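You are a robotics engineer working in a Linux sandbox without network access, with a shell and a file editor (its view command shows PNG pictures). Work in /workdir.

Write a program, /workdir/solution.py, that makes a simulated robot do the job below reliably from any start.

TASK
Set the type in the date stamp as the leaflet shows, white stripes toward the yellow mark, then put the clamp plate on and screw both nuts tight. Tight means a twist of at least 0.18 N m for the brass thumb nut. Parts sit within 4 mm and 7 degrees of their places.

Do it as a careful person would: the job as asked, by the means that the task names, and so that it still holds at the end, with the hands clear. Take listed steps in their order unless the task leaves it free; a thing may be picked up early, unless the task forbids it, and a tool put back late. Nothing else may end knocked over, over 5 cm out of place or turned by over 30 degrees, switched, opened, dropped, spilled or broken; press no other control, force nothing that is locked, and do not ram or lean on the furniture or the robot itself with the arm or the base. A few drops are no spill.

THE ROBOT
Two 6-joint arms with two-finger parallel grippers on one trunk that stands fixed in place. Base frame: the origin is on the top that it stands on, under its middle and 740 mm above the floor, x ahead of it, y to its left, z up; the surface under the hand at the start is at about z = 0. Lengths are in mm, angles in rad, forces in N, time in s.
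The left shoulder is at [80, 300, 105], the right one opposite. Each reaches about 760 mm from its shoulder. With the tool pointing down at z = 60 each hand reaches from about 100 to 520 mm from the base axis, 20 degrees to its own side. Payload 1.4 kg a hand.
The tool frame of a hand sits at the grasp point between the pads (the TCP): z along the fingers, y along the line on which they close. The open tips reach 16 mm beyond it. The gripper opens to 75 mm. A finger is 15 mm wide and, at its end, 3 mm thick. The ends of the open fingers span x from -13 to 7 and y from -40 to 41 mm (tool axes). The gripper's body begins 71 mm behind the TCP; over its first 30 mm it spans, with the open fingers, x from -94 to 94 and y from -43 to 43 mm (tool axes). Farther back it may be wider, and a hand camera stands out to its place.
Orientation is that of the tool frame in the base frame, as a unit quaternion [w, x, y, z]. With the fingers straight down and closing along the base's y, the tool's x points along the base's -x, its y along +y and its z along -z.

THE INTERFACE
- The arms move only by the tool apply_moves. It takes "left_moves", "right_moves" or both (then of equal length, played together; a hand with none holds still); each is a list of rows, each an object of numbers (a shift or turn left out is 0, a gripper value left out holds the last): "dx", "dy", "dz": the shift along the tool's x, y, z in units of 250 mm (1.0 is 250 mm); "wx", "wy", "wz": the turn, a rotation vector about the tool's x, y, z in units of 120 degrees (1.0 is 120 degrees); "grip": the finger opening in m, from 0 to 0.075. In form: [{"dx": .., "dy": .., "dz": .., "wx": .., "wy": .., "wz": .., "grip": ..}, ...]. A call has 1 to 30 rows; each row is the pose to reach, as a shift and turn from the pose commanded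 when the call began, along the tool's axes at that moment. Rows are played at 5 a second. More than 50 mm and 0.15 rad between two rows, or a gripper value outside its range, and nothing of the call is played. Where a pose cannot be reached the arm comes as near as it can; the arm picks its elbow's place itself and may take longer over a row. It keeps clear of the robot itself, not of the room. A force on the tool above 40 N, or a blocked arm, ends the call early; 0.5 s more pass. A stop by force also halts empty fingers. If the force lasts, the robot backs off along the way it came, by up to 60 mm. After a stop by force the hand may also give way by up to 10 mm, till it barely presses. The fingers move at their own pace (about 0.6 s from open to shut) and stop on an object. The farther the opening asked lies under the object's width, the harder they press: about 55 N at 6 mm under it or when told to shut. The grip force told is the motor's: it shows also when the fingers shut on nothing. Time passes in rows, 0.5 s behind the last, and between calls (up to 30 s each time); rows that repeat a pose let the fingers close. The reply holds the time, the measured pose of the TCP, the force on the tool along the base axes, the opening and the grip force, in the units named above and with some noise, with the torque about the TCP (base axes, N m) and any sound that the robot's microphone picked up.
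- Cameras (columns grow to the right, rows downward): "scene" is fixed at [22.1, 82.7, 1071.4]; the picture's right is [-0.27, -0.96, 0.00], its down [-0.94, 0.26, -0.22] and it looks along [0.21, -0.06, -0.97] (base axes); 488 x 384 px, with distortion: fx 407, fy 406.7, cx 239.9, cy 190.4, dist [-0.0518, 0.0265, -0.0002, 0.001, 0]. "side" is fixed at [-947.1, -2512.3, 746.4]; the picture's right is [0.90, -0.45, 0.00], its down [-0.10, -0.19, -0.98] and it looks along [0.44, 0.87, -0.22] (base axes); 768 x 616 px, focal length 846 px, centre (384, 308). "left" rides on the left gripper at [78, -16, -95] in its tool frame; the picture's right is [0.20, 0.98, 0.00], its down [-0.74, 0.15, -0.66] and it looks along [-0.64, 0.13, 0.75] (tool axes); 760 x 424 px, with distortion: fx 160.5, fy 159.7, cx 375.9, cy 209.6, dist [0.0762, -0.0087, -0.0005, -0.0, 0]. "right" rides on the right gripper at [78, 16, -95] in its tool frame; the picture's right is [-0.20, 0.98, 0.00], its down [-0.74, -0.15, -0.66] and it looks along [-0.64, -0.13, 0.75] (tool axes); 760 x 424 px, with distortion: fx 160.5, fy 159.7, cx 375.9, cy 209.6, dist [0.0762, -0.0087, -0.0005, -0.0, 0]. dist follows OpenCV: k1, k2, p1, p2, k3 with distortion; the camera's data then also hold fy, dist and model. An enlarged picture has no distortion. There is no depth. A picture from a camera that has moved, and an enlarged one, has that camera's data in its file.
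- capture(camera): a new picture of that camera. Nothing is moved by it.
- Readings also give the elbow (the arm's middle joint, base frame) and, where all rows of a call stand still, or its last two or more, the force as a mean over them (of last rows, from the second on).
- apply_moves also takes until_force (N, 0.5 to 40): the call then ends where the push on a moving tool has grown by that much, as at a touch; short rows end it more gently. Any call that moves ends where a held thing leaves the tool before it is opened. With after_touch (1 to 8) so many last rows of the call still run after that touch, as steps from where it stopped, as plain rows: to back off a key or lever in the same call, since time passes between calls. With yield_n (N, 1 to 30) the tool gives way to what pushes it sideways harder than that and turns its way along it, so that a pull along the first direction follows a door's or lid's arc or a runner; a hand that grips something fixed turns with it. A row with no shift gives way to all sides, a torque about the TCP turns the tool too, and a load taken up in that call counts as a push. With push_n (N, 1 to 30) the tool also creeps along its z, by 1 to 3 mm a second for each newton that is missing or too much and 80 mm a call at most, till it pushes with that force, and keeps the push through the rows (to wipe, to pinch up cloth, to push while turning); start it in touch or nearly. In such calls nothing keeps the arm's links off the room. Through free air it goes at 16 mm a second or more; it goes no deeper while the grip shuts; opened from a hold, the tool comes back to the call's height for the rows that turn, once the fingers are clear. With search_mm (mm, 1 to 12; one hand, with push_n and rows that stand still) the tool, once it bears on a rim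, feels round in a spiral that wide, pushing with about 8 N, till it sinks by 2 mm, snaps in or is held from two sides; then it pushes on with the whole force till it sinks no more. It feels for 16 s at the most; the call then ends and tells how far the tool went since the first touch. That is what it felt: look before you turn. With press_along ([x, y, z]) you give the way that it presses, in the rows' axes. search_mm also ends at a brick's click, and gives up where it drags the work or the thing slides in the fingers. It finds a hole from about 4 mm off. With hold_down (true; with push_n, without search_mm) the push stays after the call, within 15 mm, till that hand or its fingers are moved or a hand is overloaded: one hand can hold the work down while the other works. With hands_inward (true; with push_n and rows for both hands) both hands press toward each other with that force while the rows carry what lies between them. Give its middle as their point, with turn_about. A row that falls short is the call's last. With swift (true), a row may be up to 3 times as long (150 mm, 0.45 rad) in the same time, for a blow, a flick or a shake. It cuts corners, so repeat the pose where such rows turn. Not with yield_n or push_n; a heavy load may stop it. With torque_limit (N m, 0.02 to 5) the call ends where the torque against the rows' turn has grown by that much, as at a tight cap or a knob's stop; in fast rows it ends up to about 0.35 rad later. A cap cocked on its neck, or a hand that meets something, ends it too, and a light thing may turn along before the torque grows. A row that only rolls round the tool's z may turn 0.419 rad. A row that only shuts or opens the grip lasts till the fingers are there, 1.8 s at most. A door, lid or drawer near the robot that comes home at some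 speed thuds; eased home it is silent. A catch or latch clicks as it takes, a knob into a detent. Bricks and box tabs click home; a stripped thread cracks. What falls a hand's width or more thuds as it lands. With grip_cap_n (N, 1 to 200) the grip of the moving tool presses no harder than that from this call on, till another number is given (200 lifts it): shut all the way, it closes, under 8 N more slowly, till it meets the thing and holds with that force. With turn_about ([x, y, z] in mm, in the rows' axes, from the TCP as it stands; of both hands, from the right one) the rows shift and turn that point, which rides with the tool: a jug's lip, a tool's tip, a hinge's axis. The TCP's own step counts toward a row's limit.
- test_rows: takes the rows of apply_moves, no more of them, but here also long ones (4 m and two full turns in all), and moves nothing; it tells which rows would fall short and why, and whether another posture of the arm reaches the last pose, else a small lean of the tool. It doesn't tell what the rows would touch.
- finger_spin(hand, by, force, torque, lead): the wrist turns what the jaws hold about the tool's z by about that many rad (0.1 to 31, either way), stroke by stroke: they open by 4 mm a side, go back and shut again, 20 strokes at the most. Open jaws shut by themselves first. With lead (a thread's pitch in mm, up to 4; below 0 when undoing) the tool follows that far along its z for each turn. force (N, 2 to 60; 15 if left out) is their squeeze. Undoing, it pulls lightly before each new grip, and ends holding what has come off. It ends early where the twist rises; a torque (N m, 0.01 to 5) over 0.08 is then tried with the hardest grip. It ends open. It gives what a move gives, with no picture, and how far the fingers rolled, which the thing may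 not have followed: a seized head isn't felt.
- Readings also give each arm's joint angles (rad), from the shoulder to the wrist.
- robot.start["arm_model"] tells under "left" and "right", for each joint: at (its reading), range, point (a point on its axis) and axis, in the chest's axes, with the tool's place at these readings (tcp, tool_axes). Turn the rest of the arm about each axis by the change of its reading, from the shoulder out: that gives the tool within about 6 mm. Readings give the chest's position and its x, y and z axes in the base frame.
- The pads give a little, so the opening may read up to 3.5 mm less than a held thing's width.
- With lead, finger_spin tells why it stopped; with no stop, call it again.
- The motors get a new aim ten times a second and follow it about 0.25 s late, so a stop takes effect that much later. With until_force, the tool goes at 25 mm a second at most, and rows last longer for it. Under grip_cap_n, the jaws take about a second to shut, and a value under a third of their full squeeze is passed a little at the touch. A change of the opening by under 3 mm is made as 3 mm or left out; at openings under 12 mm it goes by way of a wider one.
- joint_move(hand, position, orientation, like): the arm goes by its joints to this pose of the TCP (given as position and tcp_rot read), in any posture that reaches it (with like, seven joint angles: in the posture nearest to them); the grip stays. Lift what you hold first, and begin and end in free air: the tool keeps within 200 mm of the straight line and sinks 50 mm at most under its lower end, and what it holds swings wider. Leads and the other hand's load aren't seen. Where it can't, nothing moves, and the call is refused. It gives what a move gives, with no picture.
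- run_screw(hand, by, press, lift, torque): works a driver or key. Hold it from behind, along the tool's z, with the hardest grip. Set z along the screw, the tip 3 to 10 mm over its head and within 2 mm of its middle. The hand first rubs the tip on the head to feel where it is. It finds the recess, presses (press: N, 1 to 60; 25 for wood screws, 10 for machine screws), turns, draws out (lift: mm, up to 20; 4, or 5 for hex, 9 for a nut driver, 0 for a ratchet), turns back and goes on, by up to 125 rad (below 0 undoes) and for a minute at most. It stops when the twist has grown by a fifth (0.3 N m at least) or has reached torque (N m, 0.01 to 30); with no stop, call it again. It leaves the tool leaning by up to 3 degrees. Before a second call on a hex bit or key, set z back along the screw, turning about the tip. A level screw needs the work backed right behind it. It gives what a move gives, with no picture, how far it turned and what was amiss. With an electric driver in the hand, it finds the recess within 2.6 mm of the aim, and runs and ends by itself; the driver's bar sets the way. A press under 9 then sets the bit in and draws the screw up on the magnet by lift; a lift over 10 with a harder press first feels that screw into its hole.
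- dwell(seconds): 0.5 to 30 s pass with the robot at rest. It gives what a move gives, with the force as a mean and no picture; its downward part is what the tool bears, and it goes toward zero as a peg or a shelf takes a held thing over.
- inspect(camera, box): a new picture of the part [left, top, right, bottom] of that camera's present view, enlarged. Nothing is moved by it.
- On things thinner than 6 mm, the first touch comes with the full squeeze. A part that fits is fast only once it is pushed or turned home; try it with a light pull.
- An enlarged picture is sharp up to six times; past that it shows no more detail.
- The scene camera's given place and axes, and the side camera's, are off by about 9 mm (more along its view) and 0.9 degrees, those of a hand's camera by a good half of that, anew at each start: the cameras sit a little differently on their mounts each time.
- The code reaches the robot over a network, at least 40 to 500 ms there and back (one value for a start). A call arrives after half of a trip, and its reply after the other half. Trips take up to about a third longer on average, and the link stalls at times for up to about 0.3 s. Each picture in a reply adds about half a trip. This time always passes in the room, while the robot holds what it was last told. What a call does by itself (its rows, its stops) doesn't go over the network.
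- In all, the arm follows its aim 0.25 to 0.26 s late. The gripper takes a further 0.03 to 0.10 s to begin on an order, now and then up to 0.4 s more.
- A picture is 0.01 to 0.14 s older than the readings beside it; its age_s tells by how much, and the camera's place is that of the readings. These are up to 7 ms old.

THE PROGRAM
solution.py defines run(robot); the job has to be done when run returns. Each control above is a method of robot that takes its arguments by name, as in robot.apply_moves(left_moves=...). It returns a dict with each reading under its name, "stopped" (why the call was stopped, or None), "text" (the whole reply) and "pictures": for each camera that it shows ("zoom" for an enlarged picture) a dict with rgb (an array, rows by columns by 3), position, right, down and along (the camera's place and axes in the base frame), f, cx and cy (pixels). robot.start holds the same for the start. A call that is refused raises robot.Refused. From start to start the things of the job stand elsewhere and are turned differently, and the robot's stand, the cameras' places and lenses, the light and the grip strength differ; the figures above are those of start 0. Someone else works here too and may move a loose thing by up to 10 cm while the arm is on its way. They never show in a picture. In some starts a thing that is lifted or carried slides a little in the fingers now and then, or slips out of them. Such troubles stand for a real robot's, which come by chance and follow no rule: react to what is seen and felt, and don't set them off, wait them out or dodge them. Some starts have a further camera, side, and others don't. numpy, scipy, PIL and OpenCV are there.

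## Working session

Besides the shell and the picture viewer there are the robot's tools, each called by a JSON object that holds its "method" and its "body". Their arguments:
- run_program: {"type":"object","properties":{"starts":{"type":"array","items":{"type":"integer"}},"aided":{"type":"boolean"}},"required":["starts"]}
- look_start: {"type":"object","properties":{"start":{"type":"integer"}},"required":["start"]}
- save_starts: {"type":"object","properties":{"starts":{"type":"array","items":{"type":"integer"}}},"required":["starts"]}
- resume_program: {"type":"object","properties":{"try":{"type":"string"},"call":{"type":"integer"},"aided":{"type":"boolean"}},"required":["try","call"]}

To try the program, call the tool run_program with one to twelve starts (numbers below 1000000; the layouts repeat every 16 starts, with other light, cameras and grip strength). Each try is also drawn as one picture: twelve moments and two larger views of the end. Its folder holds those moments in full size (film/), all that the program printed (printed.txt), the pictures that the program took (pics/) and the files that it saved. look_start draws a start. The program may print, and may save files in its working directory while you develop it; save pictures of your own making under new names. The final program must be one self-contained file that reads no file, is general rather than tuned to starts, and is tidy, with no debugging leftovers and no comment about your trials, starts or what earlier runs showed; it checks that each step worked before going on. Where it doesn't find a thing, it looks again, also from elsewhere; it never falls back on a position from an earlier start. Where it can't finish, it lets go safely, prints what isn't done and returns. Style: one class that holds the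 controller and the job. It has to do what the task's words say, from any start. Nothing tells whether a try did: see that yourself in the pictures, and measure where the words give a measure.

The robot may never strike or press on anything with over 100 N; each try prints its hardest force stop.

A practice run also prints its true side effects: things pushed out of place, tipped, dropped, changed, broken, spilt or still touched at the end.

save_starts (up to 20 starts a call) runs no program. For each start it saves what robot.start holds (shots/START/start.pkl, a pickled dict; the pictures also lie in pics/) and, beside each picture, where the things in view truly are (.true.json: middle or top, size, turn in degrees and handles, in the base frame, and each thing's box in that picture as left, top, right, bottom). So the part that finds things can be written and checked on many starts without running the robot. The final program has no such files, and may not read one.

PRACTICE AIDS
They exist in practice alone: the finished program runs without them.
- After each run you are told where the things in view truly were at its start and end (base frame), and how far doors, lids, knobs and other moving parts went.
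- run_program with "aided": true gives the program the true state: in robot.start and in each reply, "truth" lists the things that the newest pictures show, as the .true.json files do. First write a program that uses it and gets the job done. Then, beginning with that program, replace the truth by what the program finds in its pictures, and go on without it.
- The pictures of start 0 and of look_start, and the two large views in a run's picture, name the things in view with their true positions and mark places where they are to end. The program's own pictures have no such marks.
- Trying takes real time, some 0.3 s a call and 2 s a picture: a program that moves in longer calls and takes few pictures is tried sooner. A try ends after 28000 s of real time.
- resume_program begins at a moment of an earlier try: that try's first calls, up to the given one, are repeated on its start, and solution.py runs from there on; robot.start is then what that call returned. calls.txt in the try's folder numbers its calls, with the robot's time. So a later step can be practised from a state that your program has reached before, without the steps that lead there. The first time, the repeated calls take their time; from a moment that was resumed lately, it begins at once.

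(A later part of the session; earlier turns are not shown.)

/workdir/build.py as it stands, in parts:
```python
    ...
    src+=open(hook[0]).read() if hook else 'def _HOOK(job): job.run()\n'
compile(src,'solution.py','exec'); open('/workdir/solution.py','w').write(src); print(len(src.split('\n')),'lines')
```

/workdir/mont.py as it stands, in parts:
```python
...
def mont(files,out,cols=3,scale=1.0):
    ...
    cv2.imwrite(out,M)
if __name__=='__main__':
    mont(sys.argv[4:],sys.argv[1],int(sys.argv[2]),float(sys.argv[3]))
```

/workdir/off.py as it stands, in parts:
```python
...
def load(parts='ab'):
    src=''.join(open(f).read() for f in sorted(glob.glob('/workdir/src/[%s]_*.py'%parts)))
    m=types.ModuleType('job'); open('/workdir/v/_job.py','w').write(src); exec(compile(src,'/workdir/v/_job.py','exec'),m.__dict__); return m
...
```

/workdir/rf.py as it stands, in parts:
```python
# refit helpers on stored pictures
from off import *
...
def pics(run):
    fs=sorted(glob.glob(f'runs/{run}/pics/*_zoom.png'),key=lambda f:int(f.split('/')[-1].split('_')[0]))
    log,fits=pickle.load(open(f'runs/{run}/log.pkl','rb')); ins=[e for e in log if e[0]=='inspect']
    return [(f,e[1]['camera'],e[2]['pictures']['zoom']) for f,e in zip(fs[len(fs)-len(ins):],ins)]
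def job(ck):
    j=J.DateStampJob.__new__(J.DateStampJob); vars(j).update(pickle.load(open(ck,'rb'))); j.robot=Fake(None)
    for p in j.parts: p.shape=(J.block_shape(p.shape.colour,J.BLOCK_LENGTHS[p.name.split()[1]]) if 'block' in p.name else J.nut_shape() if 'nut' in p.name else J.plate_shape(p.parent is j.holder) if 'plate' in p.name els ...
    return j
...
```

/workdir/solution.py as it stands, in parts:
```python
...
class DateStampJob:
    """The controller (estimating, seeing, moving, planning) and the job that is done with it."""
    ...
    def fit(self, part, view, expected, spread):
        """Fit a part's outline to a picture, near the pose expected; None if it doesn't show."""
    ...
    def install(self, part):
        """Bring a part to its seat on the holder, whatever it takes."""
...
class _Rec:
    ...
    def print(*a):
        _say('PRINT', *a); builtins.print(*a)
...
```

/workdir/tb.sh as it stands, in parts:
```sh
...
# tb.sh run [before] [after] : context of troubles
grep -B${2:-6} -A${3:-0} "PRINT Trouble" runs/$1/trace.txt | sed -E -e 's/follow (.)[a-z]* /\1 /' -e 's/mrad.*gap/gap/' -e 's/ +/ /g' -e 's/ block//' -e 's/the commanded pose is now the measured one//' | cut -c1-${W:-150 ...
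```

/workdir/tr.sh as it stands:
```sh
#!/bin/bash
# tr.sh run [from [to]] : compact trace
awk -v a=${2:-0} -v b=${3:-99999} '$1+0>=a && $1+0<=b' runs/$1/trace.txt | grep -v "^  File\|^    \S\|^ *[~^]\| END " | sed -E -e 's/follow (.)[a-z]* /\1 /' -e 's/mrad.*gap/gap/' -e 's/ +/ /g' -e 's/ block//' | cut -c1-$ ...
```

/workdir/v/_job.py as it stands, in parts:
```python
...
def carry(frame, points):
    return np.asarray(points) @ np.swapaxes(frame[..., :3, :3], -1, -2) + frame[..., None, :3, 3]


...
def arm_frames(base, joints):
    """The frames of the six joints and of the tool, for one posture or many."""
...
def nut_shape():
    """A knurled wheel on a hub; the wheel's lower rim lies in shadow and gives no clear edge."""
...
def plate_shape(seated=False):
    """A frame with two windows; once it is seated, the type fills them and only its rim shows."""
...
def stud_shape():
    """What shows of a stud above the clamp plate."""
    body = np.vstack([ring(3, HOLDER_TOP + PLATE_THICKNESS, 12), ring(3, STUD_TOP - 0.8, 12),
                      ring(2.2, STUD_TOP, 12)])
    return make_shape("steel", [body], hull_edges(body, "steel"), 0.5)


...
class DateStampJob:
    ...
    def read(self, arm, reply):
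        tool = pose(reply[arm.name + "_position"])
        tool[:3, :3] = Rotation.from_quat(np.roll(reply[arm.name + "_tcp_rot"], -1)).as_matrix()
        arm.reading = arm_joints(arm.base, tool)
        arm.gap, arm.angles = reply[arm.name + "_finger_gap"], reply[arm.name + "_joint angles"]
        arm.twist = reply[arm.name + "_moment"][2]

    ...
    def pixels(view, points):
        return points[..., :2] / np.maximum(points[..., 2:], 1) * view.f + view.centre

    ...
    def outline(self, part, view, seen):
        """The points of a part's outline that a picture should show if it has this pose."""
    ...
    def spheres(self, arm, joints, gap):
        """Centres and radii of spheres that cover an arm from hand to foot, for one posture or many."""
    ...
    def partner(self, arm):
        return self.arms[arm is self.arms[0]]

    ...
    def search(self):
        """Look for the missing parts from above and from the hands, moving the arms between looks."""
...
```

View /workdir/v/m.png

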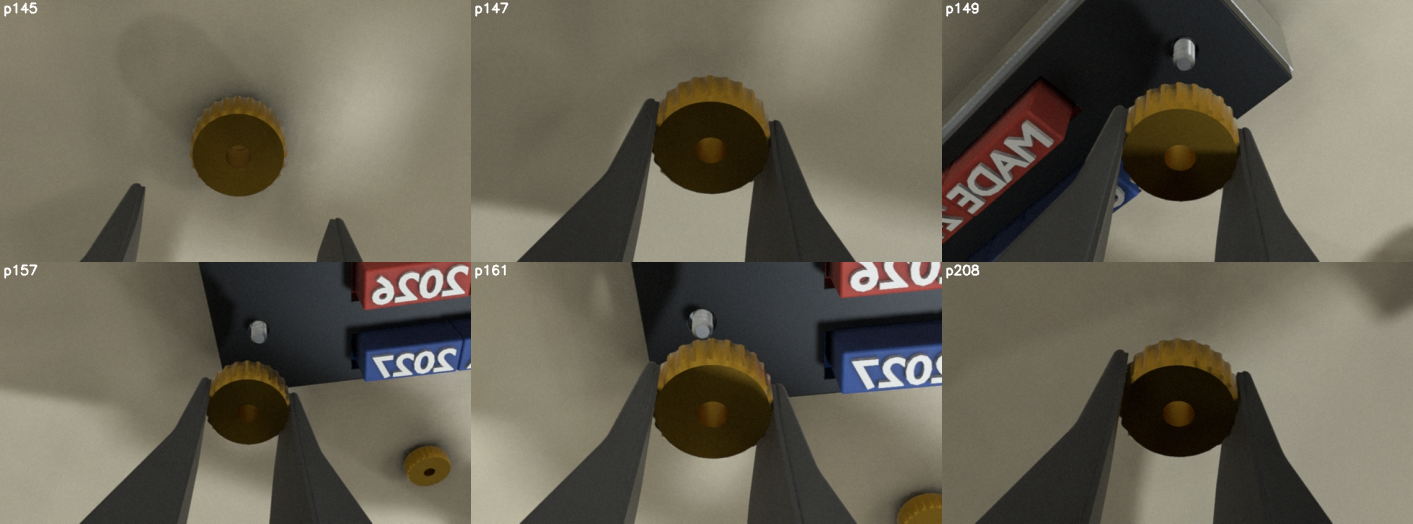

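```bash
cd /workdir && ls runs/032_start72 | head -30; awk '/INSTALL nut 2/{f=1} f' runs/032_start72/trace.txt | grep -v "settle\|recover" | sed -E -e 's/follow (.)[a-z]* /\1 /' -e 's/mrad.*gap/gap/' -e 's/ +/ /g'| cut -c1-140 | head -60
```

```text
calls.txt
ck_120.pkl
ck_161.pkl
ck_204.pkl
ck_226.pkl
ck_251.pkl
ck_292.pkl
ck_334.pkl
ck_365.pkl
ck_475.pkl
ck_56.pkl
ck_98.pkl
film
film.png
log.pkl
pics
printed.txt
solution.py
trace.txt
 475 p161 636.7 INSTALL nut 2 call 475 offsets [array([ 1.5, 0. , -0.1, 0.2, -1.1, 1.6]), array([ 1.8, -1.4, 1.1, -4. , -1.3, -0.4])]
 475 p161 636.7 plan nut 2 ('left', array([ -0.6, -2.4, 18.7, -136.5, -104.8, -14.4]), 26)
 475 p161 636.7 > pick nut 2
 476 p161 640.6 l [524.6 288.4 61.3] err [-1.6 -1.3 1.7] gap 41.6 F [-8.3, 2.3, -1.7] M 0.02
 477 p162 640.6 fit nut 2 left sup 0.71 share 1.00 surp 0.2 [ 0.4 -0.1 -0.8 0. 0. -0. ]
 477 p162 640.6 fit nut 2 left sup 0.52 share 1.00 surp 1.6 [ 6.9 0.3 2.1 2.8 -0. -0. ]
 477 p162 640.6 identify brass [527. 303. 12.] None None None
 477 p162 640.6 fit nut 2 left sup 0.69 share 1.00 surp 1.3 [-2. 1. -0.7 0.1 0.3 0.1]
 477 p162 640.6 look left nut 2 True [528.9 300.6 -0.1 -0. 0.1 0. ] facing 0
 478 p162 642.3 l [526.3 292.2 43.1] err [-0.5 -0.6 -2. ] gap 41.6 F [2.1, -0.1, 1.3] M 0.04
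 479 p163 642.3 fit nut 2 left sup 0.64 share 1.00 surp 0.2 [-0.6 -0.3 0. 0.1 0. 0. ]
 479 p163 642.3 fit nut 2 left sup 0.49 share 1.00 surp 2.0 [ 3.4 -0.7 1.7 -4.3 -0. 0. ]
 479 p163 642.3 identify brass [529. 301. 12.] None None None
 479 p163 642.3 fit nut 2 left sup 0.64 share 1.00 surp 0.1 [-0.3 -0. 0.2 0. 0. -0. ]
 479 p163 642.3 look left nut 2 True [528.9 300.6 -0.1 -0. 0.1 0. ] facing 0
 480 p163 643.8 l [528.2 295.4 28.3] err [ 0.4 -1. 0.8] gap 41.6 F [3.2, -2.2, 1.3] M 0.03
 481 p163 645.1 l [528. 297.3 19. ] err [-0.2 -0.9 0.3] gap 41.6 F [-0.3, -0.2, 1.7] M 0.03
 482 p163 646.1 grip left 0 24.4
 483 p163 647.2 l [528. 297.6 26. ] err [-0.2 -0.2 -0.6] gap 24.4 F [-3.8, 0.2, -1.7] M 0.05
 484 p163 648.5 l [526.9 289. 55.2] err [ 0.7 -1.5 -4.6] gap 24.4 F [1.8, -0.2, -2.5] M 0.0
 485 p164 648.5 fit nut 2 left sup 0.62 share 0.69 surp 0.1 [-0. -0.3 0.1 0.5 -0.2 0. ]
 485 p164 648.5 hold [ -0.8 -2.9 18.6 -136.9 -105.1 -13.5]
 485 p164 648.5 plan nut 2 {'seated': np.True_, 'place': array([104.5, 0. , 38. , 0. , 0. , 180. ])}
 485 p164 648.5 > start_nut left
 486 p164 651.2 REPLY apply_moves ['stopped in row 6 (left hand): the held thing left the tool; the commanded pose is now the measured one']
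 486 p164 651.2 PRINT Trouble: the left arm stopped short (stopped in row 6 (left hand): the held thing left the tool; the commanded pose is
 487 p164 652.0 > search
 487 p164 652.0 > discover scene
 492 p169 652.0 > park left 0
 493 p169 656.5 l [273.1 300. 180.5] err [-0.7 0. 0.9] gap 0.0 F [3.3, -2.2, 3.6] M 0.02
 493 p169 656.5 > park right 0
 493 p169 656.5 > discover scene
 498 p174 656.5 > park left 1.1
 499 p174 660.5 l [164.4 112.1 178.1] err [-2. -2.4 -1.5] gap 0.0 F [2.0, -0.7, 2.6] M -0.05
 499 p174 660.5 > park right -0.5
 499 p174 660.5 > discover scene
 501 p176 660.5 fit nut 2 scene sup 0.75 share 1.00 surp 0.2 [ 0. 0.5 -0.2 -0. -0. -0. ]
 501 p176 660.5 fit nut 2 scene sup 0.50 share 1.00 surp 0.3 [ 0.4 0.3 0.3 -2.3 0.1 0. ]
 501 p176 660.5 identify brass [401. 236. 12.] None None None
 503 p178 660.5 fit nut 2 scene sup 0.73 share 1.00 surp 0.2 [ 0.5 -0.3 -0.1 0.1 0. -0. ]
 503 p178 660.5 fit nut 2 scene sup 0.43 share 1.00 surp 0.3 [ 0.3 0.4 0.4 -1.9 0. 0. ]
 503 p178 660.5 identify brass [401. 236. 12.] None None None
 505 p180 660.5 fit nut 2 scene sup 0.75 share 1.00 surp 0.2 [ 0.6 0.4 -0.1 -0. 0.1 -0. ]
 505 p180 660.5 fit nut 2 scene sup 0.50 share 1.00 surp 0.1 [ 0.4 0.1 0.2 1. 0.1 -0. ]
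 505 p180 660.5 identify brass [401. 236. 12.] None None None
 507 p182 660.5 fit nut 2 scene sup 0.72 share 1.00 surp 0.2 [ 0.5 -0.3 -0.2 0. 0. -0. ]
 507 p182 660.5 fit nut 2 scene sup 0.44 share 1.00 surp 0.6 [ 0.3 0.2 0.3 -3.2 0. 0. ]
 507 p182 660.5 identify brass [401. 236. 12.] None None None
 509 p184 660.5 fit nut 2 scene sup 0.73 share 1.00 surp 0.2 [-0.3 -0.5 -0.1 0. -0.1 -0. ]
 509 p184 660.5 fit nut 2 scene sup 0.42 share 1.00 surp 0.2 [ 0.2 0. 0.5 1.1 0.1 -0. ]
 509 p184 660.5 identify brass [401. 236. 12.] None None None
 509 p184 660.5 > discover left
 510 p185 660.5 > discover right
 512 p187 660.5 identify brass [387. 202. 12.] None None None
 512 p187 660.5 > park left -0.5
 513 p187 667.9 l [251.4 395. 181. ] err [-1.1 2. 1.4] gap 0.0 F [1.3, -1.8, -1.3] M 0.03
 513 p187 667.9 > park right 1.1
 514 p187 670.2 r [ 164.6 -113.3 179.5] err [-1.7 1.3 -0.1] gap 26.1 F [-0.2, -2.6, -3.4] M 0.06
 514 p187 670.2 > discover scene
 516 p189 670.2 fit nut 2 scene sup 0.73 share 1.00 surp 0.2 [ 0.5 -0.3 -0.2 0. 0. -0. ]
```

```bash
cd /workdir && awk '/INSTALL nut 1/{f=1} f' runs/032_start73/trace.txt | grep -v "settle\|recover\|follow\|grip\|TURN" | sed -E -e 's/ +/ /g'| cut -c1-130 | head -120 | awk 'NR>12' | grep -v "look left nut 1 True\|> park" | head -70
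```

```text
 345 p125 447.7 fit nut 1 left sup 0.84 share 0.63 surp 0.4 [-0.7 -0.5 0.1 -0.3 0.2 0. ]
 345 p125 447.7 hold [ 0.3 0.2 18.6 -173.8 -45.9 -0.6]
 345 p125 447.7 plan nut 1 {'seated': np.True_, 'place': array([-104.5, 0. , 38. , 0. , 0. , -30. ])}
 345 p125 447.7 > start_nut left
 348 p126 456.8 fit clamp plate left sup 0.59 share 0.55 surp 1.8 [-1.5 -0.3 1.1 0.1 0.3 0.5]
 348 p126 456.8 holder left False [228.8 200. 0.5 0.1 -0.6 173.9]
 349 p127 456.8 fit clamp plate left sup 0.60 share 0.55 surp 1.0 [-1.4 -0.3 1. 0.1 0.2 0.5]
 349 p127 456.8 holder left False [228.8 200. 0.5 0.1 -0.6 173.9]
 349 p127 456.8 PRINT Trouble: the holder isn't where it was.
 349 p127 456.8 > search
 349 p127 456.8 > discover scene
 350 p128 456.8 fit clamp plate scene sup 0.86 share 0.89 surp 0.5 [-1.1 -1.3 0.5 -0. 0. 0.3]
 350 p128 456.8 holder scene True [230.1 201.2 0.5 0.1 -0.6 174.2]
 351 p129 456.8 plan nut 1 {'seated': np.True_, 'place': array([-104.5, 0. , 38. , 0. , 0. , -15. ])}
 351 p129 456.8 > start_nut left
 353 p130 459.8 fit clamp plate left sup 0.60 share 0.55 surp 1.1 [-0.1 1.4 0.8 0.2 0.2 0.2]
 353 p130 459.8 holder left False [230.1 201.2 0.5 0.1 -0.6 174.2]
 354 p131 459.8 fit clamp plate left sup 0.65 share 0.55 surp 1.3 [-0.3 1.5 1.5 0.2 0.5 0.1]
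 354 p131 459.8 holder left True [229.1 200.5 0.5 0. -0.6 174.3]
 355 p132 459.8 fit nut 1 left sup 0.80 share 0.63 surp 0.0 [ 0.1 -0. -0. 0. -0.1 -0. ]
 355 p132 459.8 hold [ 0.3 0.2 18.6 -173.8 -45.9 -0.5]
 356 p133 459.8 fit stud left sup 1.00 share 0.62 surp 2.5 [ 1. 0.6 0.1 -0. 0. -0.1]
 356 p133 459.8 look left stud True [-104.5 -0. 0. 0. 0. 0. ] facing 0
 358 p134 463.0 fit stud left sup 0.96 share 0.43 surp 1.1 [ 0.4 1.5 0.4 0. 0.1 -0.3]
 358 p134 463.0 look left stud True [-104.5 -0. 0. 0. 0. 0. ] facing 0
 362 p134 468.9 miss nut 1 [ 0.76 0.36 5.43 0.16 -0.05 0.08]
 369 p135 480.6 fit clamp plate left sup 0.96 share 0.54 surp 1.5 [-0.4 0.4 0.8 -0. -0.1 -0.4]
 369 p135 480.6 holder left True [228.9 199.9 0.5 0. -0.6 174.1]
 370 p136 480.6 fit nut 1 left sup 0.75 share 1.00 surp 1.3 [ 0.5 -0.6 0.1 0. 0.1 -0. ]
 370 p136 480.6 > tighten nut 1
 373 p137 488.7 fit clamp plate left sup 0.71 share 0.65 surp 4.3 [-1.1 0.6 2.4 -0. 0.7 -0.2]
 373 p137 488.7 holder left True [228. 199.8 0.6 -0. -0.7 174. ]
 374 p138 488.7 fit nut 1 left sup 0.59 share 1.00 surp 1.8 [-1.2 -0.5 -0.7 -0.1 -0. 0.3]
 374 p138 488.7 look left nut 1 False [-104.3 0.2 43.5 0. 0. 75. ] facing 0
 374 p138 488.7 PRINT Trouble: nut 1 isn't seen on its stud.
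 374 p138 488.7 > tighten nut 1
 376 p139 490.7 fit clamp plate left sup 0.74 share 0.64 surp 0.3 [-0.1 0.5 0.3 0.1 0.1 -0. ]
 376 p139 490.7 holder left True [227.8 199.7 0.6 -0. -0.7 174. ]
 377 p140 490.7 fit nut 1 left sup 0.61 share 1.00 surp 1.5 [-1.1 -0.3 -0.7 -0. -0. 0.3]
 377 p140 490.7 look left nut 1 False [-104.3 0.2 43.5 0. 0. 75. ] facing 0
 377 p140 490.7 PRINT Trouble: nut 1 isn't seen on its stud.
 377 p140 490.7 > tighten nut 1
 379 p141 492.8 fit clamp plate left sup 0.74 share 0.64 surp 0.1 [ 0. 0. 0.1 0. 0. -0. ]
 379 p141 492.8 holder left True [227.7 199.7 0.6 -0. -0.7 174. ]
 380 p142 492.8 fit nut 1 left sup 0.58 share 1.00 surp 1.8 [-1.1 -0.4 -0.9 -0. -0. 0.3]
 380 p142 492.8 look left nut 1 False [-104.3 0.2 43.5 0. 0. 75. ] facing 0
 380 p142 492.8 PRINT Trouble: nut 1 isn't seen on its stud.
 380 p142 492.8 > tighten nut 1
 382 p143 494.9 fit clamp plate left sup 0.72 share 0.64 surp 0.0 [-0. 0.1 -0. 0. 0. -0. ]
 382 p143 494.9 holder left True [227.7 199.7 0.6 -0. -0.7 174. ]
 383 p144 494.9 fit nut 1 left sup 0.62 share 1.00 surp 2.2 [-1.3 -0.5 -1. -0. -0. 0.3]
 383 p144 494.9 look left nut 1 False [-104.3 0.2 43.5 0. 0. 75. ] facing 0
 383 p144 494.9 PRINT Trouble: nut 1 isn't seen on its stud.
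 383 p144 494.9 > tighten nut 1
 385 p145 496.9 fit clamp plate left sup 0.72 share 0.64 surp 0.1 [ 0.1 0. -0.1 0. 0. 0. ]
 385 p145 496.9 holder left True [227.6 199.7 0.6 -0. -0.7 174. ]
 386 p146 496.9 fit nut 1 left sup 0.60 share 1.00 surp 2.1 [-1.2 -0.4 -1.1 -0. -0. 0.3]
 386 p146 496.9 look left nut 1 False [-104.3 0.2 43.5 0. 0. 75. ] facing 0
 386 p146 496.9 PRINT Trouble: nut 1 isn't seen on its stud.
 386 p146 496.9 > tighten nut 1
 388 p147 499.0 fit clamp plate left sup 0.70 share 0.65 surp 0.1 [ 0.2 -0.1 0. -0. 0. -0.1]
 388 p147 499.0 holder left True [227.4 199.8 0.6 -0. -0.7 174. ]
 389 p148 499.0 fit nut 1 left sup 0.62 share 1.00 surp 2.6 [-1.3 -0.5 -1.3 -0. -0. 0.4]
 389 p148 499.0 look left nut 1 False [-104.3 0.2 43.5 0. 0. 75. ] facing 0
 389 p148 499.0 PRINT Trouble: nut 1 isn't seen on its stud.
 389 p148 499.0 > tighten nut 1
 391 p149 501.0 fit clamp plate left sup 0.72 share 0.64 surp 0.0 [-0. -0. -0. 0. 0. -0.]
 391 p149 501.0 holder left True [227.3 199.8 0.6 -0. -0.7 174. ]
 392 p150 501.0 fit nut 1 left sup 0.63 share 1.00 surp 2.5 [-1.3 -0.5 -1.2 -0. -0. 0.3]
 401 p151 526.4 fit nut 1 left sup 0.73 share 1.00 surp 1.5 [ 0.9 -0.6 -1.4 -0.2 -0.1 -0.2]
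```

```bash
cd /workdir && cat off.py rf.py mont.py; cat > replay.py <<'E'
# python3 replay.py RUN : replays a run from its clamp-plate checkpoint and snapshots all fits -> snap/RUN.pkl
import sys,glob,pickle,cv2,copy,os,importlib.util,numpy as np
def pics(run):
    fs=sorted(glob.glob('runs/'+run+'/pics/*_zoom.png'),key=lambda f:int(f.split('/')[-1].split('_')[0]))
    log=pickle.load(open('runs/'+run+'/log.pkl','rb'))[0]; n=sum(e[0]=='inspect' for e in log)
    return log,(fs[len(fs)-n:] if len(fs)>n else fs)
class Done(BaseException): pass
class Fake:
    class Refused(Exception): pass
    def __init__(s,log,fs,n): s.log,s.fs,s.n=log,fs,n; s.p=sum(e[0]=='inspect' for e in log[:n])
    def __getattr__(s,name):
        def f(**kw):
            if s.n>=len(s.log): raise Done
            nm,k,r=s.log[s.n]; s.n+=1
            if nm!=name or (nm=='inspect' and k!=kw): print('diverged',s.n,nm,name,k if nm=='inspect' else '',kw if nm=='inspect' else ''); raise Done
            if 'refused' in r: raise s.Refused(r['refused'])
            if nm=='inspect':
                r=dict(r,pictures={'zoom':dict(r['pictures']['zoom'],rgb=cv2.imread(s.fs[s.p])[...,::-1])}); s.p+=1
            return r
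        return f
if __name__=='__main__':
  for run in sys.argv[1:]:
    sp=importlib.util.spec_from_file_location('S','runs/'+run+'/solution.py'); S=importlib.util.module_from_spec(sp); sp.loader.exec_module(S)
    log,fs=pics(run)
    n=[int(l.split('call ')[1].split()[0]) for l in open('runs/'+run+'/trace.txt') if 'INSTALL clamp plate' in l][0]
    j=S.DateStampJob.__new__(S.DateStampJob); vars(j).update(pickle.load(open(f'runs/{run}/ck_{n}.pkl','rb'))); j.robot=R=Fake(log,fs,n)
    out=[]; fit=S.DateStampJob.fit
    def f(self,part,view,expected,spread):
        r=fit(self,part,view,expected,spread)
        if part.name.startswith(('nut','stud','clamp')):
            st={k:v for k,v in vars(self).items() if k not in('robot','lenses')}
            v={k:x for k,x in vars(view).items() if k!='rgb'}
            out.append(dict(run=run,p=R.p,file=fs[R.p-1],name=part.name,held=part.parent in self.arms,on=part.parent is self.holder,blob=pickle.dumps((st,part,v)),expected=expected,spread=spread,seen=r and r.seen,support=r and r.support,caller=sys._getframe(1).f_code.co_name))
        return r
    S.DateStampJob.fit=f; S.print=lambda *a:None
    try:
        for p in (j.plate,*j.nuts): j.install(p)
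    except (Done,RuntimeError,LookupError) as e: print('end',repr(e))
    os.makedirs('snap',exist_ok=True); pickle.dump(out,open(f'snap/{run}.pkl','wb')); print(run,len(out),R.n,len(log))
E
(python3 replay.py 032_start64 032_start66 032_start68 032_start69 027_start49 027_start51 & python3 replay.py 032_start70 032_start72 032_start73 032_start76 027_start61; wait) 2>&1 | tail -30; du -sh snap
```

```text
# offline helpers: fake robot that crops a stored picture
import sys,pickle,glob,json,numpy as np,cv2,time
import types
def load(parts='ab'):
    src=''.join(open(f).read() for f in sorted(glob.glob('/workdir/src/[%s]_*.py'%parts)))
    m=types.ModuleType('job'); open('/workdir/v/_job.py','w').write(src); exec(compile(src,'/workdir/v/_job.py','exec'),m.__dict__); return m
np.set_printoptions(precision=2,suppress=True,linewidth=170)
class Fake:
    def __init__(s,start): s.start=start; s.next=None
    def inspect(s,camera,box):
        if s.next is not None: return {'pictures':{'zoom':s.next}}
        p=s.start['pictures'][camera]; K=np.array([[p['f'],0,p['cx']],[0,p['fy'],p['cy']],[0,0,1]])
        return {'pictures':{'zoom':dict(p,rgb=cv2.undistort(p['rgb'],K,np.array(p['dist'],float)))}}
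def truth(i):
    t=json.load(open(glob.glob(f'/workdir/shots/{i%16}/pics/*scene*.true.json')[0])); return t['things'] if isinstance(t,dict) else t
def show(view,fits=(),scale=1):
    im=np.clip(view.rgb,0,255).astype(np.uint8)[...,::-1].copy()
    for f in fits:
        if f is not None:
            for p in f.outline.pixel: cv2.circle(im,(int(p[0]*16),int(p[1]*16)),14,(0,255,0),-1,cv2.LINE_AA,4)
    return im
# refit helpers on stored pictures
from off import *
J=load('abcd')
def pics(run):
    fs=sorted(glob.glob(f'runs/{run}/pics/*_zoom.png'),key=lambda f:int(f.split('/')[-1].split('_')[0]))
    log,fits=pickle.load(open(f'runs/{run}/log.pkl','rb')); ins=[e for e in log if e[0]=='inspect']
    return [(f,e[1]['camera'],e[2]['pictures']['zoom']) for f,e in zip(fs[len(fs)-len(ins):],ins)]
def job(ck):
    j=J.DateStampJob.__new__(J.DateStampJob); vars(j).update(pickle.load(open(ck,'rb'))); j.robot=Fake(None)
    for p in j.parts: p.shape=(J.block_shape(p.shape.colour,J.BLOCK_LENGTHS[p.name.split()[1]]) if 'block' in p.name else J.nut_shape() if 'nut' in p.name else J.plate_shape(p.parent is j.holder) if 'plate' in p.name else J.holder_shape())
    return j
def view(j,run,p):
    f,cam,z=pics(run)[p-1]; j.robot.next=dict(z,rgb=cv2.imread(f)[...,::-1]); return j.photo(cam)
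def p6(M):
    from scipy.spatial.transform import Rotation
    return np.r_[M[:3,3],np.degrees(Rotation.from_matrix(M[:3,:3]).as_rotvec())].round(2)
import sys, cv2, numpy as np
def mont(files,out,cols=3,scale=1.0):
    ims=[cv2.imread(f) if isinstance(f,str) else f for f in files]
    ims=[cv2.resize(i,None,fx=scale,fy=scale,interpolation=cv2.INTER_AREA if scale<1 else cv2.INTER_CUBIC) for i in ims]
    H=max(i.shape[0] for i in ims); W=max(i.shape[1] for i in ims)
    rows=(len(ims)+cols-1)//cols
    M=np.zeros((rows*H,cols*W,3),np.uint8)
    for j,i in enumerate(ims):
        M[(j//cols)*H:(j//cols)*H+i.shape[0],(j%cols)*W:(j%cols)*W+i.shape[1]]=i
    cv2.imwrite(out,M)
if __name__=='__main__':
    mont(sys.argv[4:],sys.argv[1],int(sys.argv[2]),float(sys.argv[3]))
032_start64 55 618 619
032_start66 53 540 541
end RuntimeError("the nut 2 isn't in its place")
032_start68 97 565 574
032_start69 66 658 659
027_start49 60 570 571
027_start51 60 685 686
032_start70 76 733 735
end RuntimeError("the nut 2 isn't in its place")
032_start72 97 584 588
end RuntimeError("the nut 2 isn't in its place")
032_start73 77 523 530
end RuntimeError("the nut 2 isn't in its place")
032_start76 59 527 531
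027_start61 48 549 551
645M	snap
```

```bash
cd /workdir && cat > sn.py <<'E'
from off import *
from mont import mont
J=load('abcd')
def snaps(kind,runs='*'):
    out=[]
    for f in sorted(glob.glob(f'snap/{runs}.pkl')):
        seen=set()
        for s in pickle.load(open(f,'rb')):
            if s['name'].startswith(kind) and (s['p'],s['caller']) not in seen: seen.add((s['p'],s['caller'])); out.append(s)
    return out
def restore(s):
    st,part,v=pickle.loads(s['blob']); j=J.DateStampJob.__new__(J.DateStampJob); vars(j).update(st)
    for p in j.parts:
        if 'nut' in p.name: p.shape=NUT
        if 'plate' in p.name: p.shape=PLATE[p.parent is j.holder]
    if part.name=='stud': part.shape=STUD
    view=J.Record(**v); view.rgb=cv2.GaussianBlur(cv2.imread(s['file'])[...,::-1].astype(np.float32),(0,0),0.7)
    return j,part,view
NUT,STUD,PLATE=J.nut_shape(),J.stud_shape(),[J.plate_shape(),J.plate_shape(True)]
def crop(j,part,view,seen,fit=None,half=20,size=200,text='',gain=1):
    c=J.carry(seen,[part.shape.centre])[0]; px=j.pixels(view,c); k=size/2/(half*view.f/c[2])
    M=np.array([[k,0,size/2-k*px[0]],[0,k,size/2-k*px[1]]]); im=cv2.warpAffine(np.clip(view.rgb*gain,0,255).astype(np.uint8)[...,::-1],M,(size,size),flags=cv2.INTER_LINEAR)
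    if fit is not None:
        good=getattr(fit,'good',np.ones(len(fit.outline.pixel),bool))
        for p,g in zip(fit.outline.pixel,good):
            q=M@np.r_[p,1]; cv2.circle(im,(int(q[0]*16),int(q[1]*16)),14,(0,255,0) if g else (255,0,255),-1,cv2.LINE_AA,4)
    cv2.putText(im,text,(2,12),0,0.42,(255,255,255),1); return im
E
cat > t23.py <<'E'
from sn import *
S=[s for s in snaps('nut') if s['caller']=='track' and s['seen'] is not None]
print(len(S)); ims=[]
for run in sorted({s['run'] for s in S}):
    R=[s for s in S if s['run']==run]
    for grp in ([s for s in R if s['held']],[s for s in R if s['on']]):
        grp=sorted(grp,key=lambda s:s['support'])
        for s in (grp[0],grp[len(grp)//2]):
            j,part,view=restore(s); ims.append(crop(j,part,view,s['expected'],text='%s p%d %.2f'%(run[-2:],s['p'],s['support']),size=180))
mont(ims,'v/m.png',8)
E
python3 t23.py
```

```text
343
```

View /workdir/v/m.png

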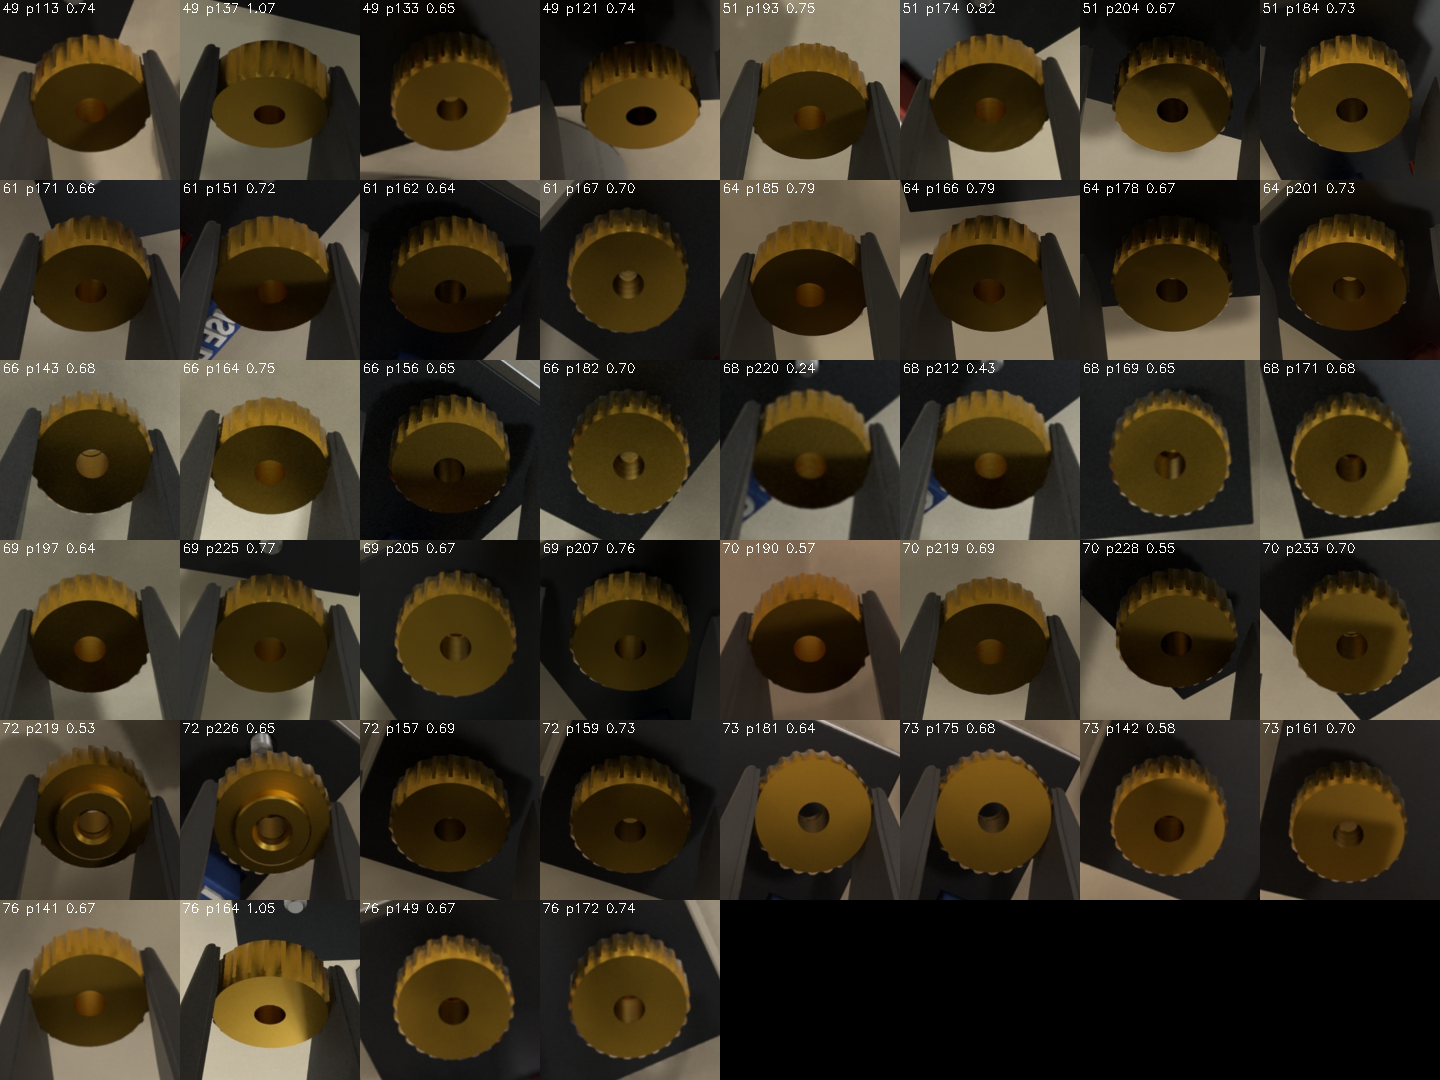

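```bash
cd /workdir && awk '/INSTALL nut 2/{f=1} f' runs/032_start73/trace.txt | grep "plan\|hold \|PRINT" | cut -c1-150 | head -8; for r in 76 64 70; do echo == $r; grep -B4 "stopped short" runs/032_start$r/trace.txt | grep -v recover | sed -E -e 's/follow (.)[a-z]* /\1 /' -e 's/mrad.*gap/gap/' -e 's/ +/ /g' | cut -c1-330 | awk 'NR<=14'; done
```

```text
 477 p161  720.7  plan nut 2 ('left', array([ -1.3,   4.7,  18. , 129.4, -99.3,  27.5]), 26)
 487 p164  734.5    hold [ -1.    4.1  18.8 129.1 -99.1  28. ]
 487 p164  734.5  plan nut 2 {'seated': np.True_, 'place': array([104.5,   0. ,  38. ,   0. ,   0. , -30. ])}
 490 p166  740.5    hold [ -1.    4.1  18.7 128.9 -98.9  28.3]
 491 p167  740.5 PRINT Trouble: the stud isn't where it should be.
 491 p167  740.5  plan nut 2 {'seated': np.True_, 'place': array([104.5,   0. ,  38. ,   0. ,   0. , -15. ])}
 494 p169  745.0    hold [ -1.    4.1  18.6 128.7 -98.9  28.5]
 495 p170  745.0 PRINT Trouble: the stud isn't where it should be.
== 76
 457 p169 667.0 holder right True [ 112.1 -146.9 0.7 0.2 -0.3 169. ]
 458 p170 667.0 fit nut 2 right sup 0.72 share 1.00 surp 2.9 [-0.7 1. 0.9 -0.1 0. -0.1]
 458 p170 667.0 look right nut 2 True [104.1 0. 44. -0. -0. 73.8] facing 0
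 459 p170 670.1 REPLY apply_moves ["right hand out of reach, approached as far as the arm can: row 6 (row 6: the arm would meet the robot's body; short by 4.0 mm and 0.0 rad)"]
 459 p170 670.1 PRINT Trouble: the right arm stopped short (None).
--
 468 p172 681.9 r [ 10.8 -127.8 66. ] err [-0.8 -0.9 1.5] gap 24.3 F [0.7, 4.7, 1.3] M 0.05
 468 p172 681.9 TURN False 13 twist 0.05 [0.1, 0.11, 0.05] z 44.2
 469 p172 683.0 grip right 38 38.4
 470 p172 686.5 REPLY apply_moves ["right hand out of reach, approached as far as the arm can: row 13 (row 13: the arm would meet the robot's body; short by 0.0 mm and 0.052 rad)"]
 470 p172 686.5 PRINT Trouble: the right arm stopped short (None).
--
 475 p173 690.7 holder right True [ 113.1 -146.6 0.7 0.2 -0.3 168.9]
 476 p174 690.7 fit nut 2 right sup 0.74 share 1.00 surp 0.1 [-0.2 0.2 0.1 -0. 0. -0. ]
== 64
 98 p78 55.5 > park right
 99 p78 57.7 r [ 234.9 -419.9 177.9] err [-1.6 0.9 -1.6] gap 35.9 F [0.1, 1.3, 1.6] M 0.0
 99 p78 57.7 > park right
 100 p78 60.5 REPLY apply_moves ['left hand out of reach, approached as far as the arm can: row 10 (row 10: the arm would meet the other arm; short by 7.0 mm and 0.017 rad)']
 100 p78 60.5 PRINT Trouble: the left arm stopped short (None).
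 101 p78 61.5 grip left 36.4 36.3
 102 p78 62.4 REPLY apply_moves ['left hand out of reach, approached as far as the arm can: row 2 (row 2: the arm would meet the other arm; short by 15.0 mm and 0.035 rad)']
 102 p78 62.4 PRINT Trouble: the left arm stopped short (None).
 103 p78 63.2 grip left 42.3 42.3
 104 p78 64.0 REPLY apply_moves ['left hand out of reach, approached as far as the arm can: row 1 (row 1: the arm would meet the other arm; short by 11.0 mm and 0.035 rad)']
 104 p78 64.0 PRINT Trouble: the left arm stopped short (None).
 105 p78 64.9 grip left 48.3 48.3
 106 p78 65.7 REPLY apply_moves ['left hand out of reach, approached as far as the arm can: row 1 (row 1: the arm would meet the other arm; short by 14.0 mm and 0.017 rad)']
 106 p78 65.7 PRINT Trouble: the left arm stopped short (None).
== 70
 325 p157 293.8 look left blue word block True [133.6 205.4 0.2 0.2 0.1 61.6] facing 6.0
 325 p157 293.8 settle left [ 0.1 0.6 -0.1] [-0.1 -0.2 0.1] lag [ 5. -4. -6. 6. 7. 5.]
 326 p157 295.0 l [134. 207. 40.6] err [-0.3 0.5 -0.3] gap 30.2 F [-1.8, -0.6, 2.9] M 0.05
 327 p157 295.8 REPLY apply_moves ["left hand out of reach, approached as far as the arm can: row 1 (row 1: the arm would meet the robot's body; short by 4.0 mm and 0.0 rad)"]
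 327 p157 295.8 PRINT Trouble: the left arm stopped short (None).
--
 334 p159 301.9 look left blue word block True [133.5 205.4 0.2 0.2 0.1 61.6] facing 6.0
 334 p159 301.9 settle left [ 0.3 -0.2 0.3] [-0.2 -0. -0.3] lag [ 0. -2. -8. 7. -8. -1.]
 335 p159 303.1 l [133.7 206.2 39.7] err [-0.5 -0.2 -1.2] gap 30.2 F [-0.1, -1.6, 2.4] M -0.02
 336 p159 304.1 REPLY apply_moves ["left hand out of reach, approached as far as the arm can: row 2 (row 2: the arm would meet the robot's body; short by 4.0 mm and 0.0 rad)"]
 336 p159 304.1 PRINT Trouble: the left arm stopped short (None).
--
 347 p161 320.7 fit blue word block right sup 0.53 share 1.00 surp 11.3 [ 4. -0.4 6.1 -0.4 -0. -1.5]
 347 p161 320.7 identify blue [135. 206. 12.] blue word block [133.6 205.4 0.2 0.2 0. 61.6] 6.0
```

```bash
cd /workdir && cat > t24.py <<'E'
from rf import *
from scipy.spatial.transform import Rotation
import re
for run in ('032_start64','032_start70','032_start76'):
    log=pickle.load(open(f'runs/{run}/log.pkl','rb'))[0]; j=job(sorted(glob.glob(f'runs/{run}/ck_*.pkl'))[0])
    for a in j.arms: a.offset=a.offset*0; a.drift=a.drift*0
    for n,(name,kw,r) in enumerate(log):
        if 'would meet' in r.get('text',''):
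            for a in j.arms: j.read(a,r)
            arm=j.arms['right_moves' in kw]; o=j.partner(arm)
            c,rr=j.spheres(arm,arm.reading,arm.gap); L=np.flatnonzero(rr[:-13]>10)
            d=np.linalg.norm(c[L][:,None]-c[-7:][None],axis=2)-rr[L][:,None]-rr[-7:]; a_,b_=np.unravel_index(d.argmin(),d.shape)
            c2,r2=j.spheres(o,o.reading,o.gap); e=np.linalg.norm(c[:,None]-c2[None],axis=2)-rr[:,None]-r2; e1,e2=np.unravel_index(e.argmin(),e.shape)
            m=np.min([(np.c_[c,np.ones(len(c))]@j.fixtures[k][0].T).max(-1)-rr for k in J.MAST],0)
            pl=(np.c_[c,np.ones(len(c))]@j.fixtures[arm.name+' plate'][0].T).max(-1)-rr
            print(run[-2:],n+1,arm.name,arm.reading,'gap',arm.gap,'own %.0f (%d,%d)'%(d.min(),L[a_],b_),'other %.0f (%d,%d)'%(e.min(),e1,e2),'mast %.0f (%d)'%(m.min(),m.argmin()),'plate %.0f (%d)'%(pl[:-2].min(),pl[:-2].argmin()),re.search('meet ([^;]*)',r['text']).group(1), J.arm_frames(arm.base,arm.reading)[-1][:3,3].round())
E
python3 t24.py; W=150 ./tr.sh 032_start64 92 112 | grep -v "fit\|ident"
```

```text
64 100 left [-1.39  0.97 -1.01  1.22 -0.28  0.68] gap 30.4 own 174 (43,0) other 14 (34,55) mast 102 (52) plate 85 (56) the other arm [ 139. -235.   86.]
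64 102 left [-1.39  1.   -1.07  1.27 -0.29  0.68] gap 36.3 own 165 (43,0) other 13 (34,55) mast 98 (52) plate 84 (56) the other arm [ 136. -233.   87.]
64 104 left [-1.39  1.   -1.06  1.27 -0.29  0.69] gap 42.3 own 167 (43,0) other 13 (34,55) mast 98 (52) plate 84 (56) the other arm [ 136. -233.   84.]
64 106 left [-1.39  1.   -1.06  1.26 -0.29  0.69] gap 48.3 own 167 (43,0) other 13 (34,55) mast 98 (52) plate 84 (56) the other arm [ 135. -232.   84.]
64 108 left [-1.39  1.   -1.04  1.25 -0.29  0.68] gap 54.3 own 169 (43,0) other 12 (34,55) mast 98 (52) plate 84 (56) the other arm [ 134. -232.   78.]
64 110 left [-1.39  1.   -1.03  1.25 -0.29  0.69] gap 60.3 own 169 (43,0) other 13 (34,55) mast 98 (52) plate 84 (56) the other arm [ 135. -231.   77.]
64 112 left [-1.39  0.99 -1.07  1.27 -0.29  0.69] gap 66.2 own 166 (43,0) other 12 (34,55) mast 98 (52) plate 84 (56) the other arm [ 135. -233.   89.]
70 327 left [-1.33 -0.3   0.91  1.15  0.13  0.71] gap 30.2 own 31 (14,5) other 306 (45,56) mast 90 (45) plate 18 (4) the robot's body [132. 213.  41.]
70 336 left [-1.33 -0.29  0.92  1.12  0.13  0.71] gap 30.2 own 32 (14,5) other 306 (45,56) mast 88 (45) plate 13 (4) the robot's body [133. 212.  36.]
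70 348 right [ 1.47  0.64 -0.39  0.87 -0.1   0.39] gap 29.6 own 210 (44,0) other 32 (33,56) mast 64 (43) plate 97 (56) the robot's body [110. 196.  79.]
70 358 left [-1.44 -0.08  0.86  1.16  0.23  0.56] gap 30.2 own 26 (43,4) other 222 (45,28) mast 45 (45) plate 14 (4) the robot's body [133. 212.  38.]
76 459 right [ 1.75 -0.2   0.65  1.06  0.    0.6 ] gap 38.0 own 90 (43,4) other 243 (45,52) mast 12 (45) plate 68 (8) the robot's body [   1. -116.   69.]
76 470 right [ 1.73 -0.2   0.66  1.06 -0.    0.64] gap 38.4 own 94 (43,4) other 244 (45,52) mast 15 (35) plate 67 (8) the robot's body [   3. -115.   68.]
76 477 right [ 1.75 -0.2   0.63  1.1   0.    0.6 ] gap 38.4 own 90 (43,4) other 241 (45,52) mast 14 (35) plate 68 (5) the robot's body [   1. -116.   76.]
76 484 right [ 1.75 -0.2   0.62  1.1   0.    0.6 ] gap 38.4 own 92 (43,4) other 240 (45,52) mast 13 (35) plate 69 (5) the robot's body [  -0. -115.   77.]
76 491 right [ 1.74 -0.19  0.64  1.07  0.01  0.59] gap 38.4 own 90 (43,4) other 242 (45,52) mast 13 (35) plate 68 (5) the robot's body [   2. -116.   71.]
76 502 right [ 1.73 -0.19  0.65  1.06 -0.    0.64] gap 38.0 own 95 (43,4) other 243 (45,54) mast 14 (35) plate 66 (8) the robot's body [   3. -115.   67.]
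76 509 right [ 1.75 -0.2   0.61  1.11  0.    0.6 ] gap 38.0 own 92 (43,4) other 239 (45,52) mast 14 (35) plate 69 (5) the robot's body [   1. -115.   78.]
76 520 right [ 1.73 -0.19  0.65  1.06 -0.    0.66] gap 37.6 own 97 (43,4) other 243 (45,52) mast 14 (35) plate 67 (8) the robot's body [   2. -113.   68.]
76 527 right [ 1.75 -0.19  0.62  1.1   0.01  0.59] gap 37.6 own 90 (43,4) other 240 (45,52) mast 13 (35) plate 68 (5) the robot's body [   1. -116.   76.]
 96 p76 55.5 > discover left
 98 p78 55.5 plan red day ('left', array([ -7.8, -0. , 28.3, 0. , 156. , -0. ]), 14)
 98 p78 55.5 > pick red day
 98 p78 55.5 > park right
 99 p78 57.7 r [ 234.9 -419.9 177.9] err [-1.6 0.9 -1.6] gap 35.9 F [0.1, 1.3, 1.6] M 0.0
 99 p78 57.7 > park right
 100 p78 60.5 REPLY apply_moves ['left hand out of reach, approached as far as the arm can: row 10 (row 10: the arm would meet the other arm; short by
 100 p78 60.5 PRINT Trouble: the left arm stopped short (None).
 100 p78 60.5 > recover left
 101 p78 61.5 grip left 36.4 36.3
 102 p78 62.4 REPLY apply_moves ['left hand out of reach, approached as far as the arm can: row 2 (row 2: the arm would meet the other arm; short by 1
 102 p78 62.4 PRINT Trouble: the left arm stopped short (None).
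 102 p78 62.4 > recover left
 103 p78 63.2 grip left 42.3 42.3
 104 p78 64.0 REPLY apply_moves ['left hand out of reach, approached as far as the arm can: row 1 (row 1: the arm would meet the other arm; short by 1
 104 p78 64.0 PRINT Trouble: the left arm stopped short (None).
 104 p78 64.0 > recover left
 105 p78 64.9 grip left 48.3 48.3
 106 p78 65.7 REPLY apply_moves ['left hand out of reach, approached as far as the arm can: row 1 (row 1: the arm would meet the other arm; short by 1
 106 p78 65.7 PRINT Trouble: the left arm stopped short (None).
 106 p78 65.7 > recover left
 107 p78 66.7 grip left 54.3 54.3
 108 p78 67.5 REPLY apply_moves ['left hand out of reach, approached as far as the arm can: row 1 (row 1: the arm would meet the other arm; short by 1
 108 p78 67.5 PRINT Trouble: the left arm stopped short (None).
 108 p78 67.5 > recover left
 109 p78 68.4 grip left 60.3 60.3
 110 p78 69.2 REPLY apply_moves ['left hand out of reach, approached as far as the arm can: row 1 (row 1: the arm would meet the other arm; short by 1
 110 p78 69.2 PRINT Trouble: the left arm stopped short (None).
 110 p78 69.2 > recover left
 111 p78 70.2 grip left 66.3 66.2
 112 p78 70.9 REPLY apply_moves ['left hand out of reach, approached as far as the arm can: row 1 (row 1: the arm would meet the other arm; short by 1
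 112 p78 70.9 PRINT Trouble: the left arm stopped short (None).
 112 p78 70.9 > recover left
```

```bash
cd /workdir && cat > t25.py <<'E'
from sn import *
S=snaps('nut','032_start72')+snaps('nut','032_start68'); ims=[]
for s in S:
    if s['run'][-2:]=='72' and s['p']>174: print(s['p'],s['caller'],s['held'],round(s['support'] or 0,2),end='; ')
for r,p in (('72',176),('72',216),('72',217),('72',219),('72',162),('68',145),('68',208),('68',169)):
    c=[s for s in S if s['run'][-2:]==r and s['p']==p]
    if not c: continue
    s=c[0]; j,part,view=restore(s); seen=s['seen'] if s['seen'] is not None else s['expected']
    ims.append(crop(j,part,view,seen,J.Record(outline=j.outline(part,view,seen)),text='%s p%d'%(r,p),size=380,half=18,gain=1.3))
mont(ims,'v/m.png',4)
E
python3 t25.py
```

```text
176 try_guess False 0.75; 178 try_guess False 0.73; 180 try_guess False 0.75; 182 try_guess False 0.72; 184 try_guess False 0.73; 189 try_guess False 0.73; 191 try_guess False 0.73; 193 try_guess False 0.72; 195 try_guess False 0.73; 197 try_guess False 0.73; 201 try_guess False 0.73; 203 try_guess False 0.73; 205 try_guess False 0.75; 207 try_guess False 0.73; 209 try_guess False 0.75; 216 try_guess False 0.9; 217 try_guess False 0.7; 217 track False 0.72; 218 try_guess False 0.66; 218 track False 0.66; 219 track True 0.53; 221 track True 0.65; 224 track True 0.6; 226 track True 0.65; 229 track True 0.64; 232 track True 0.65; 235 track True 0.65; 238 track True 0.65; 
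```

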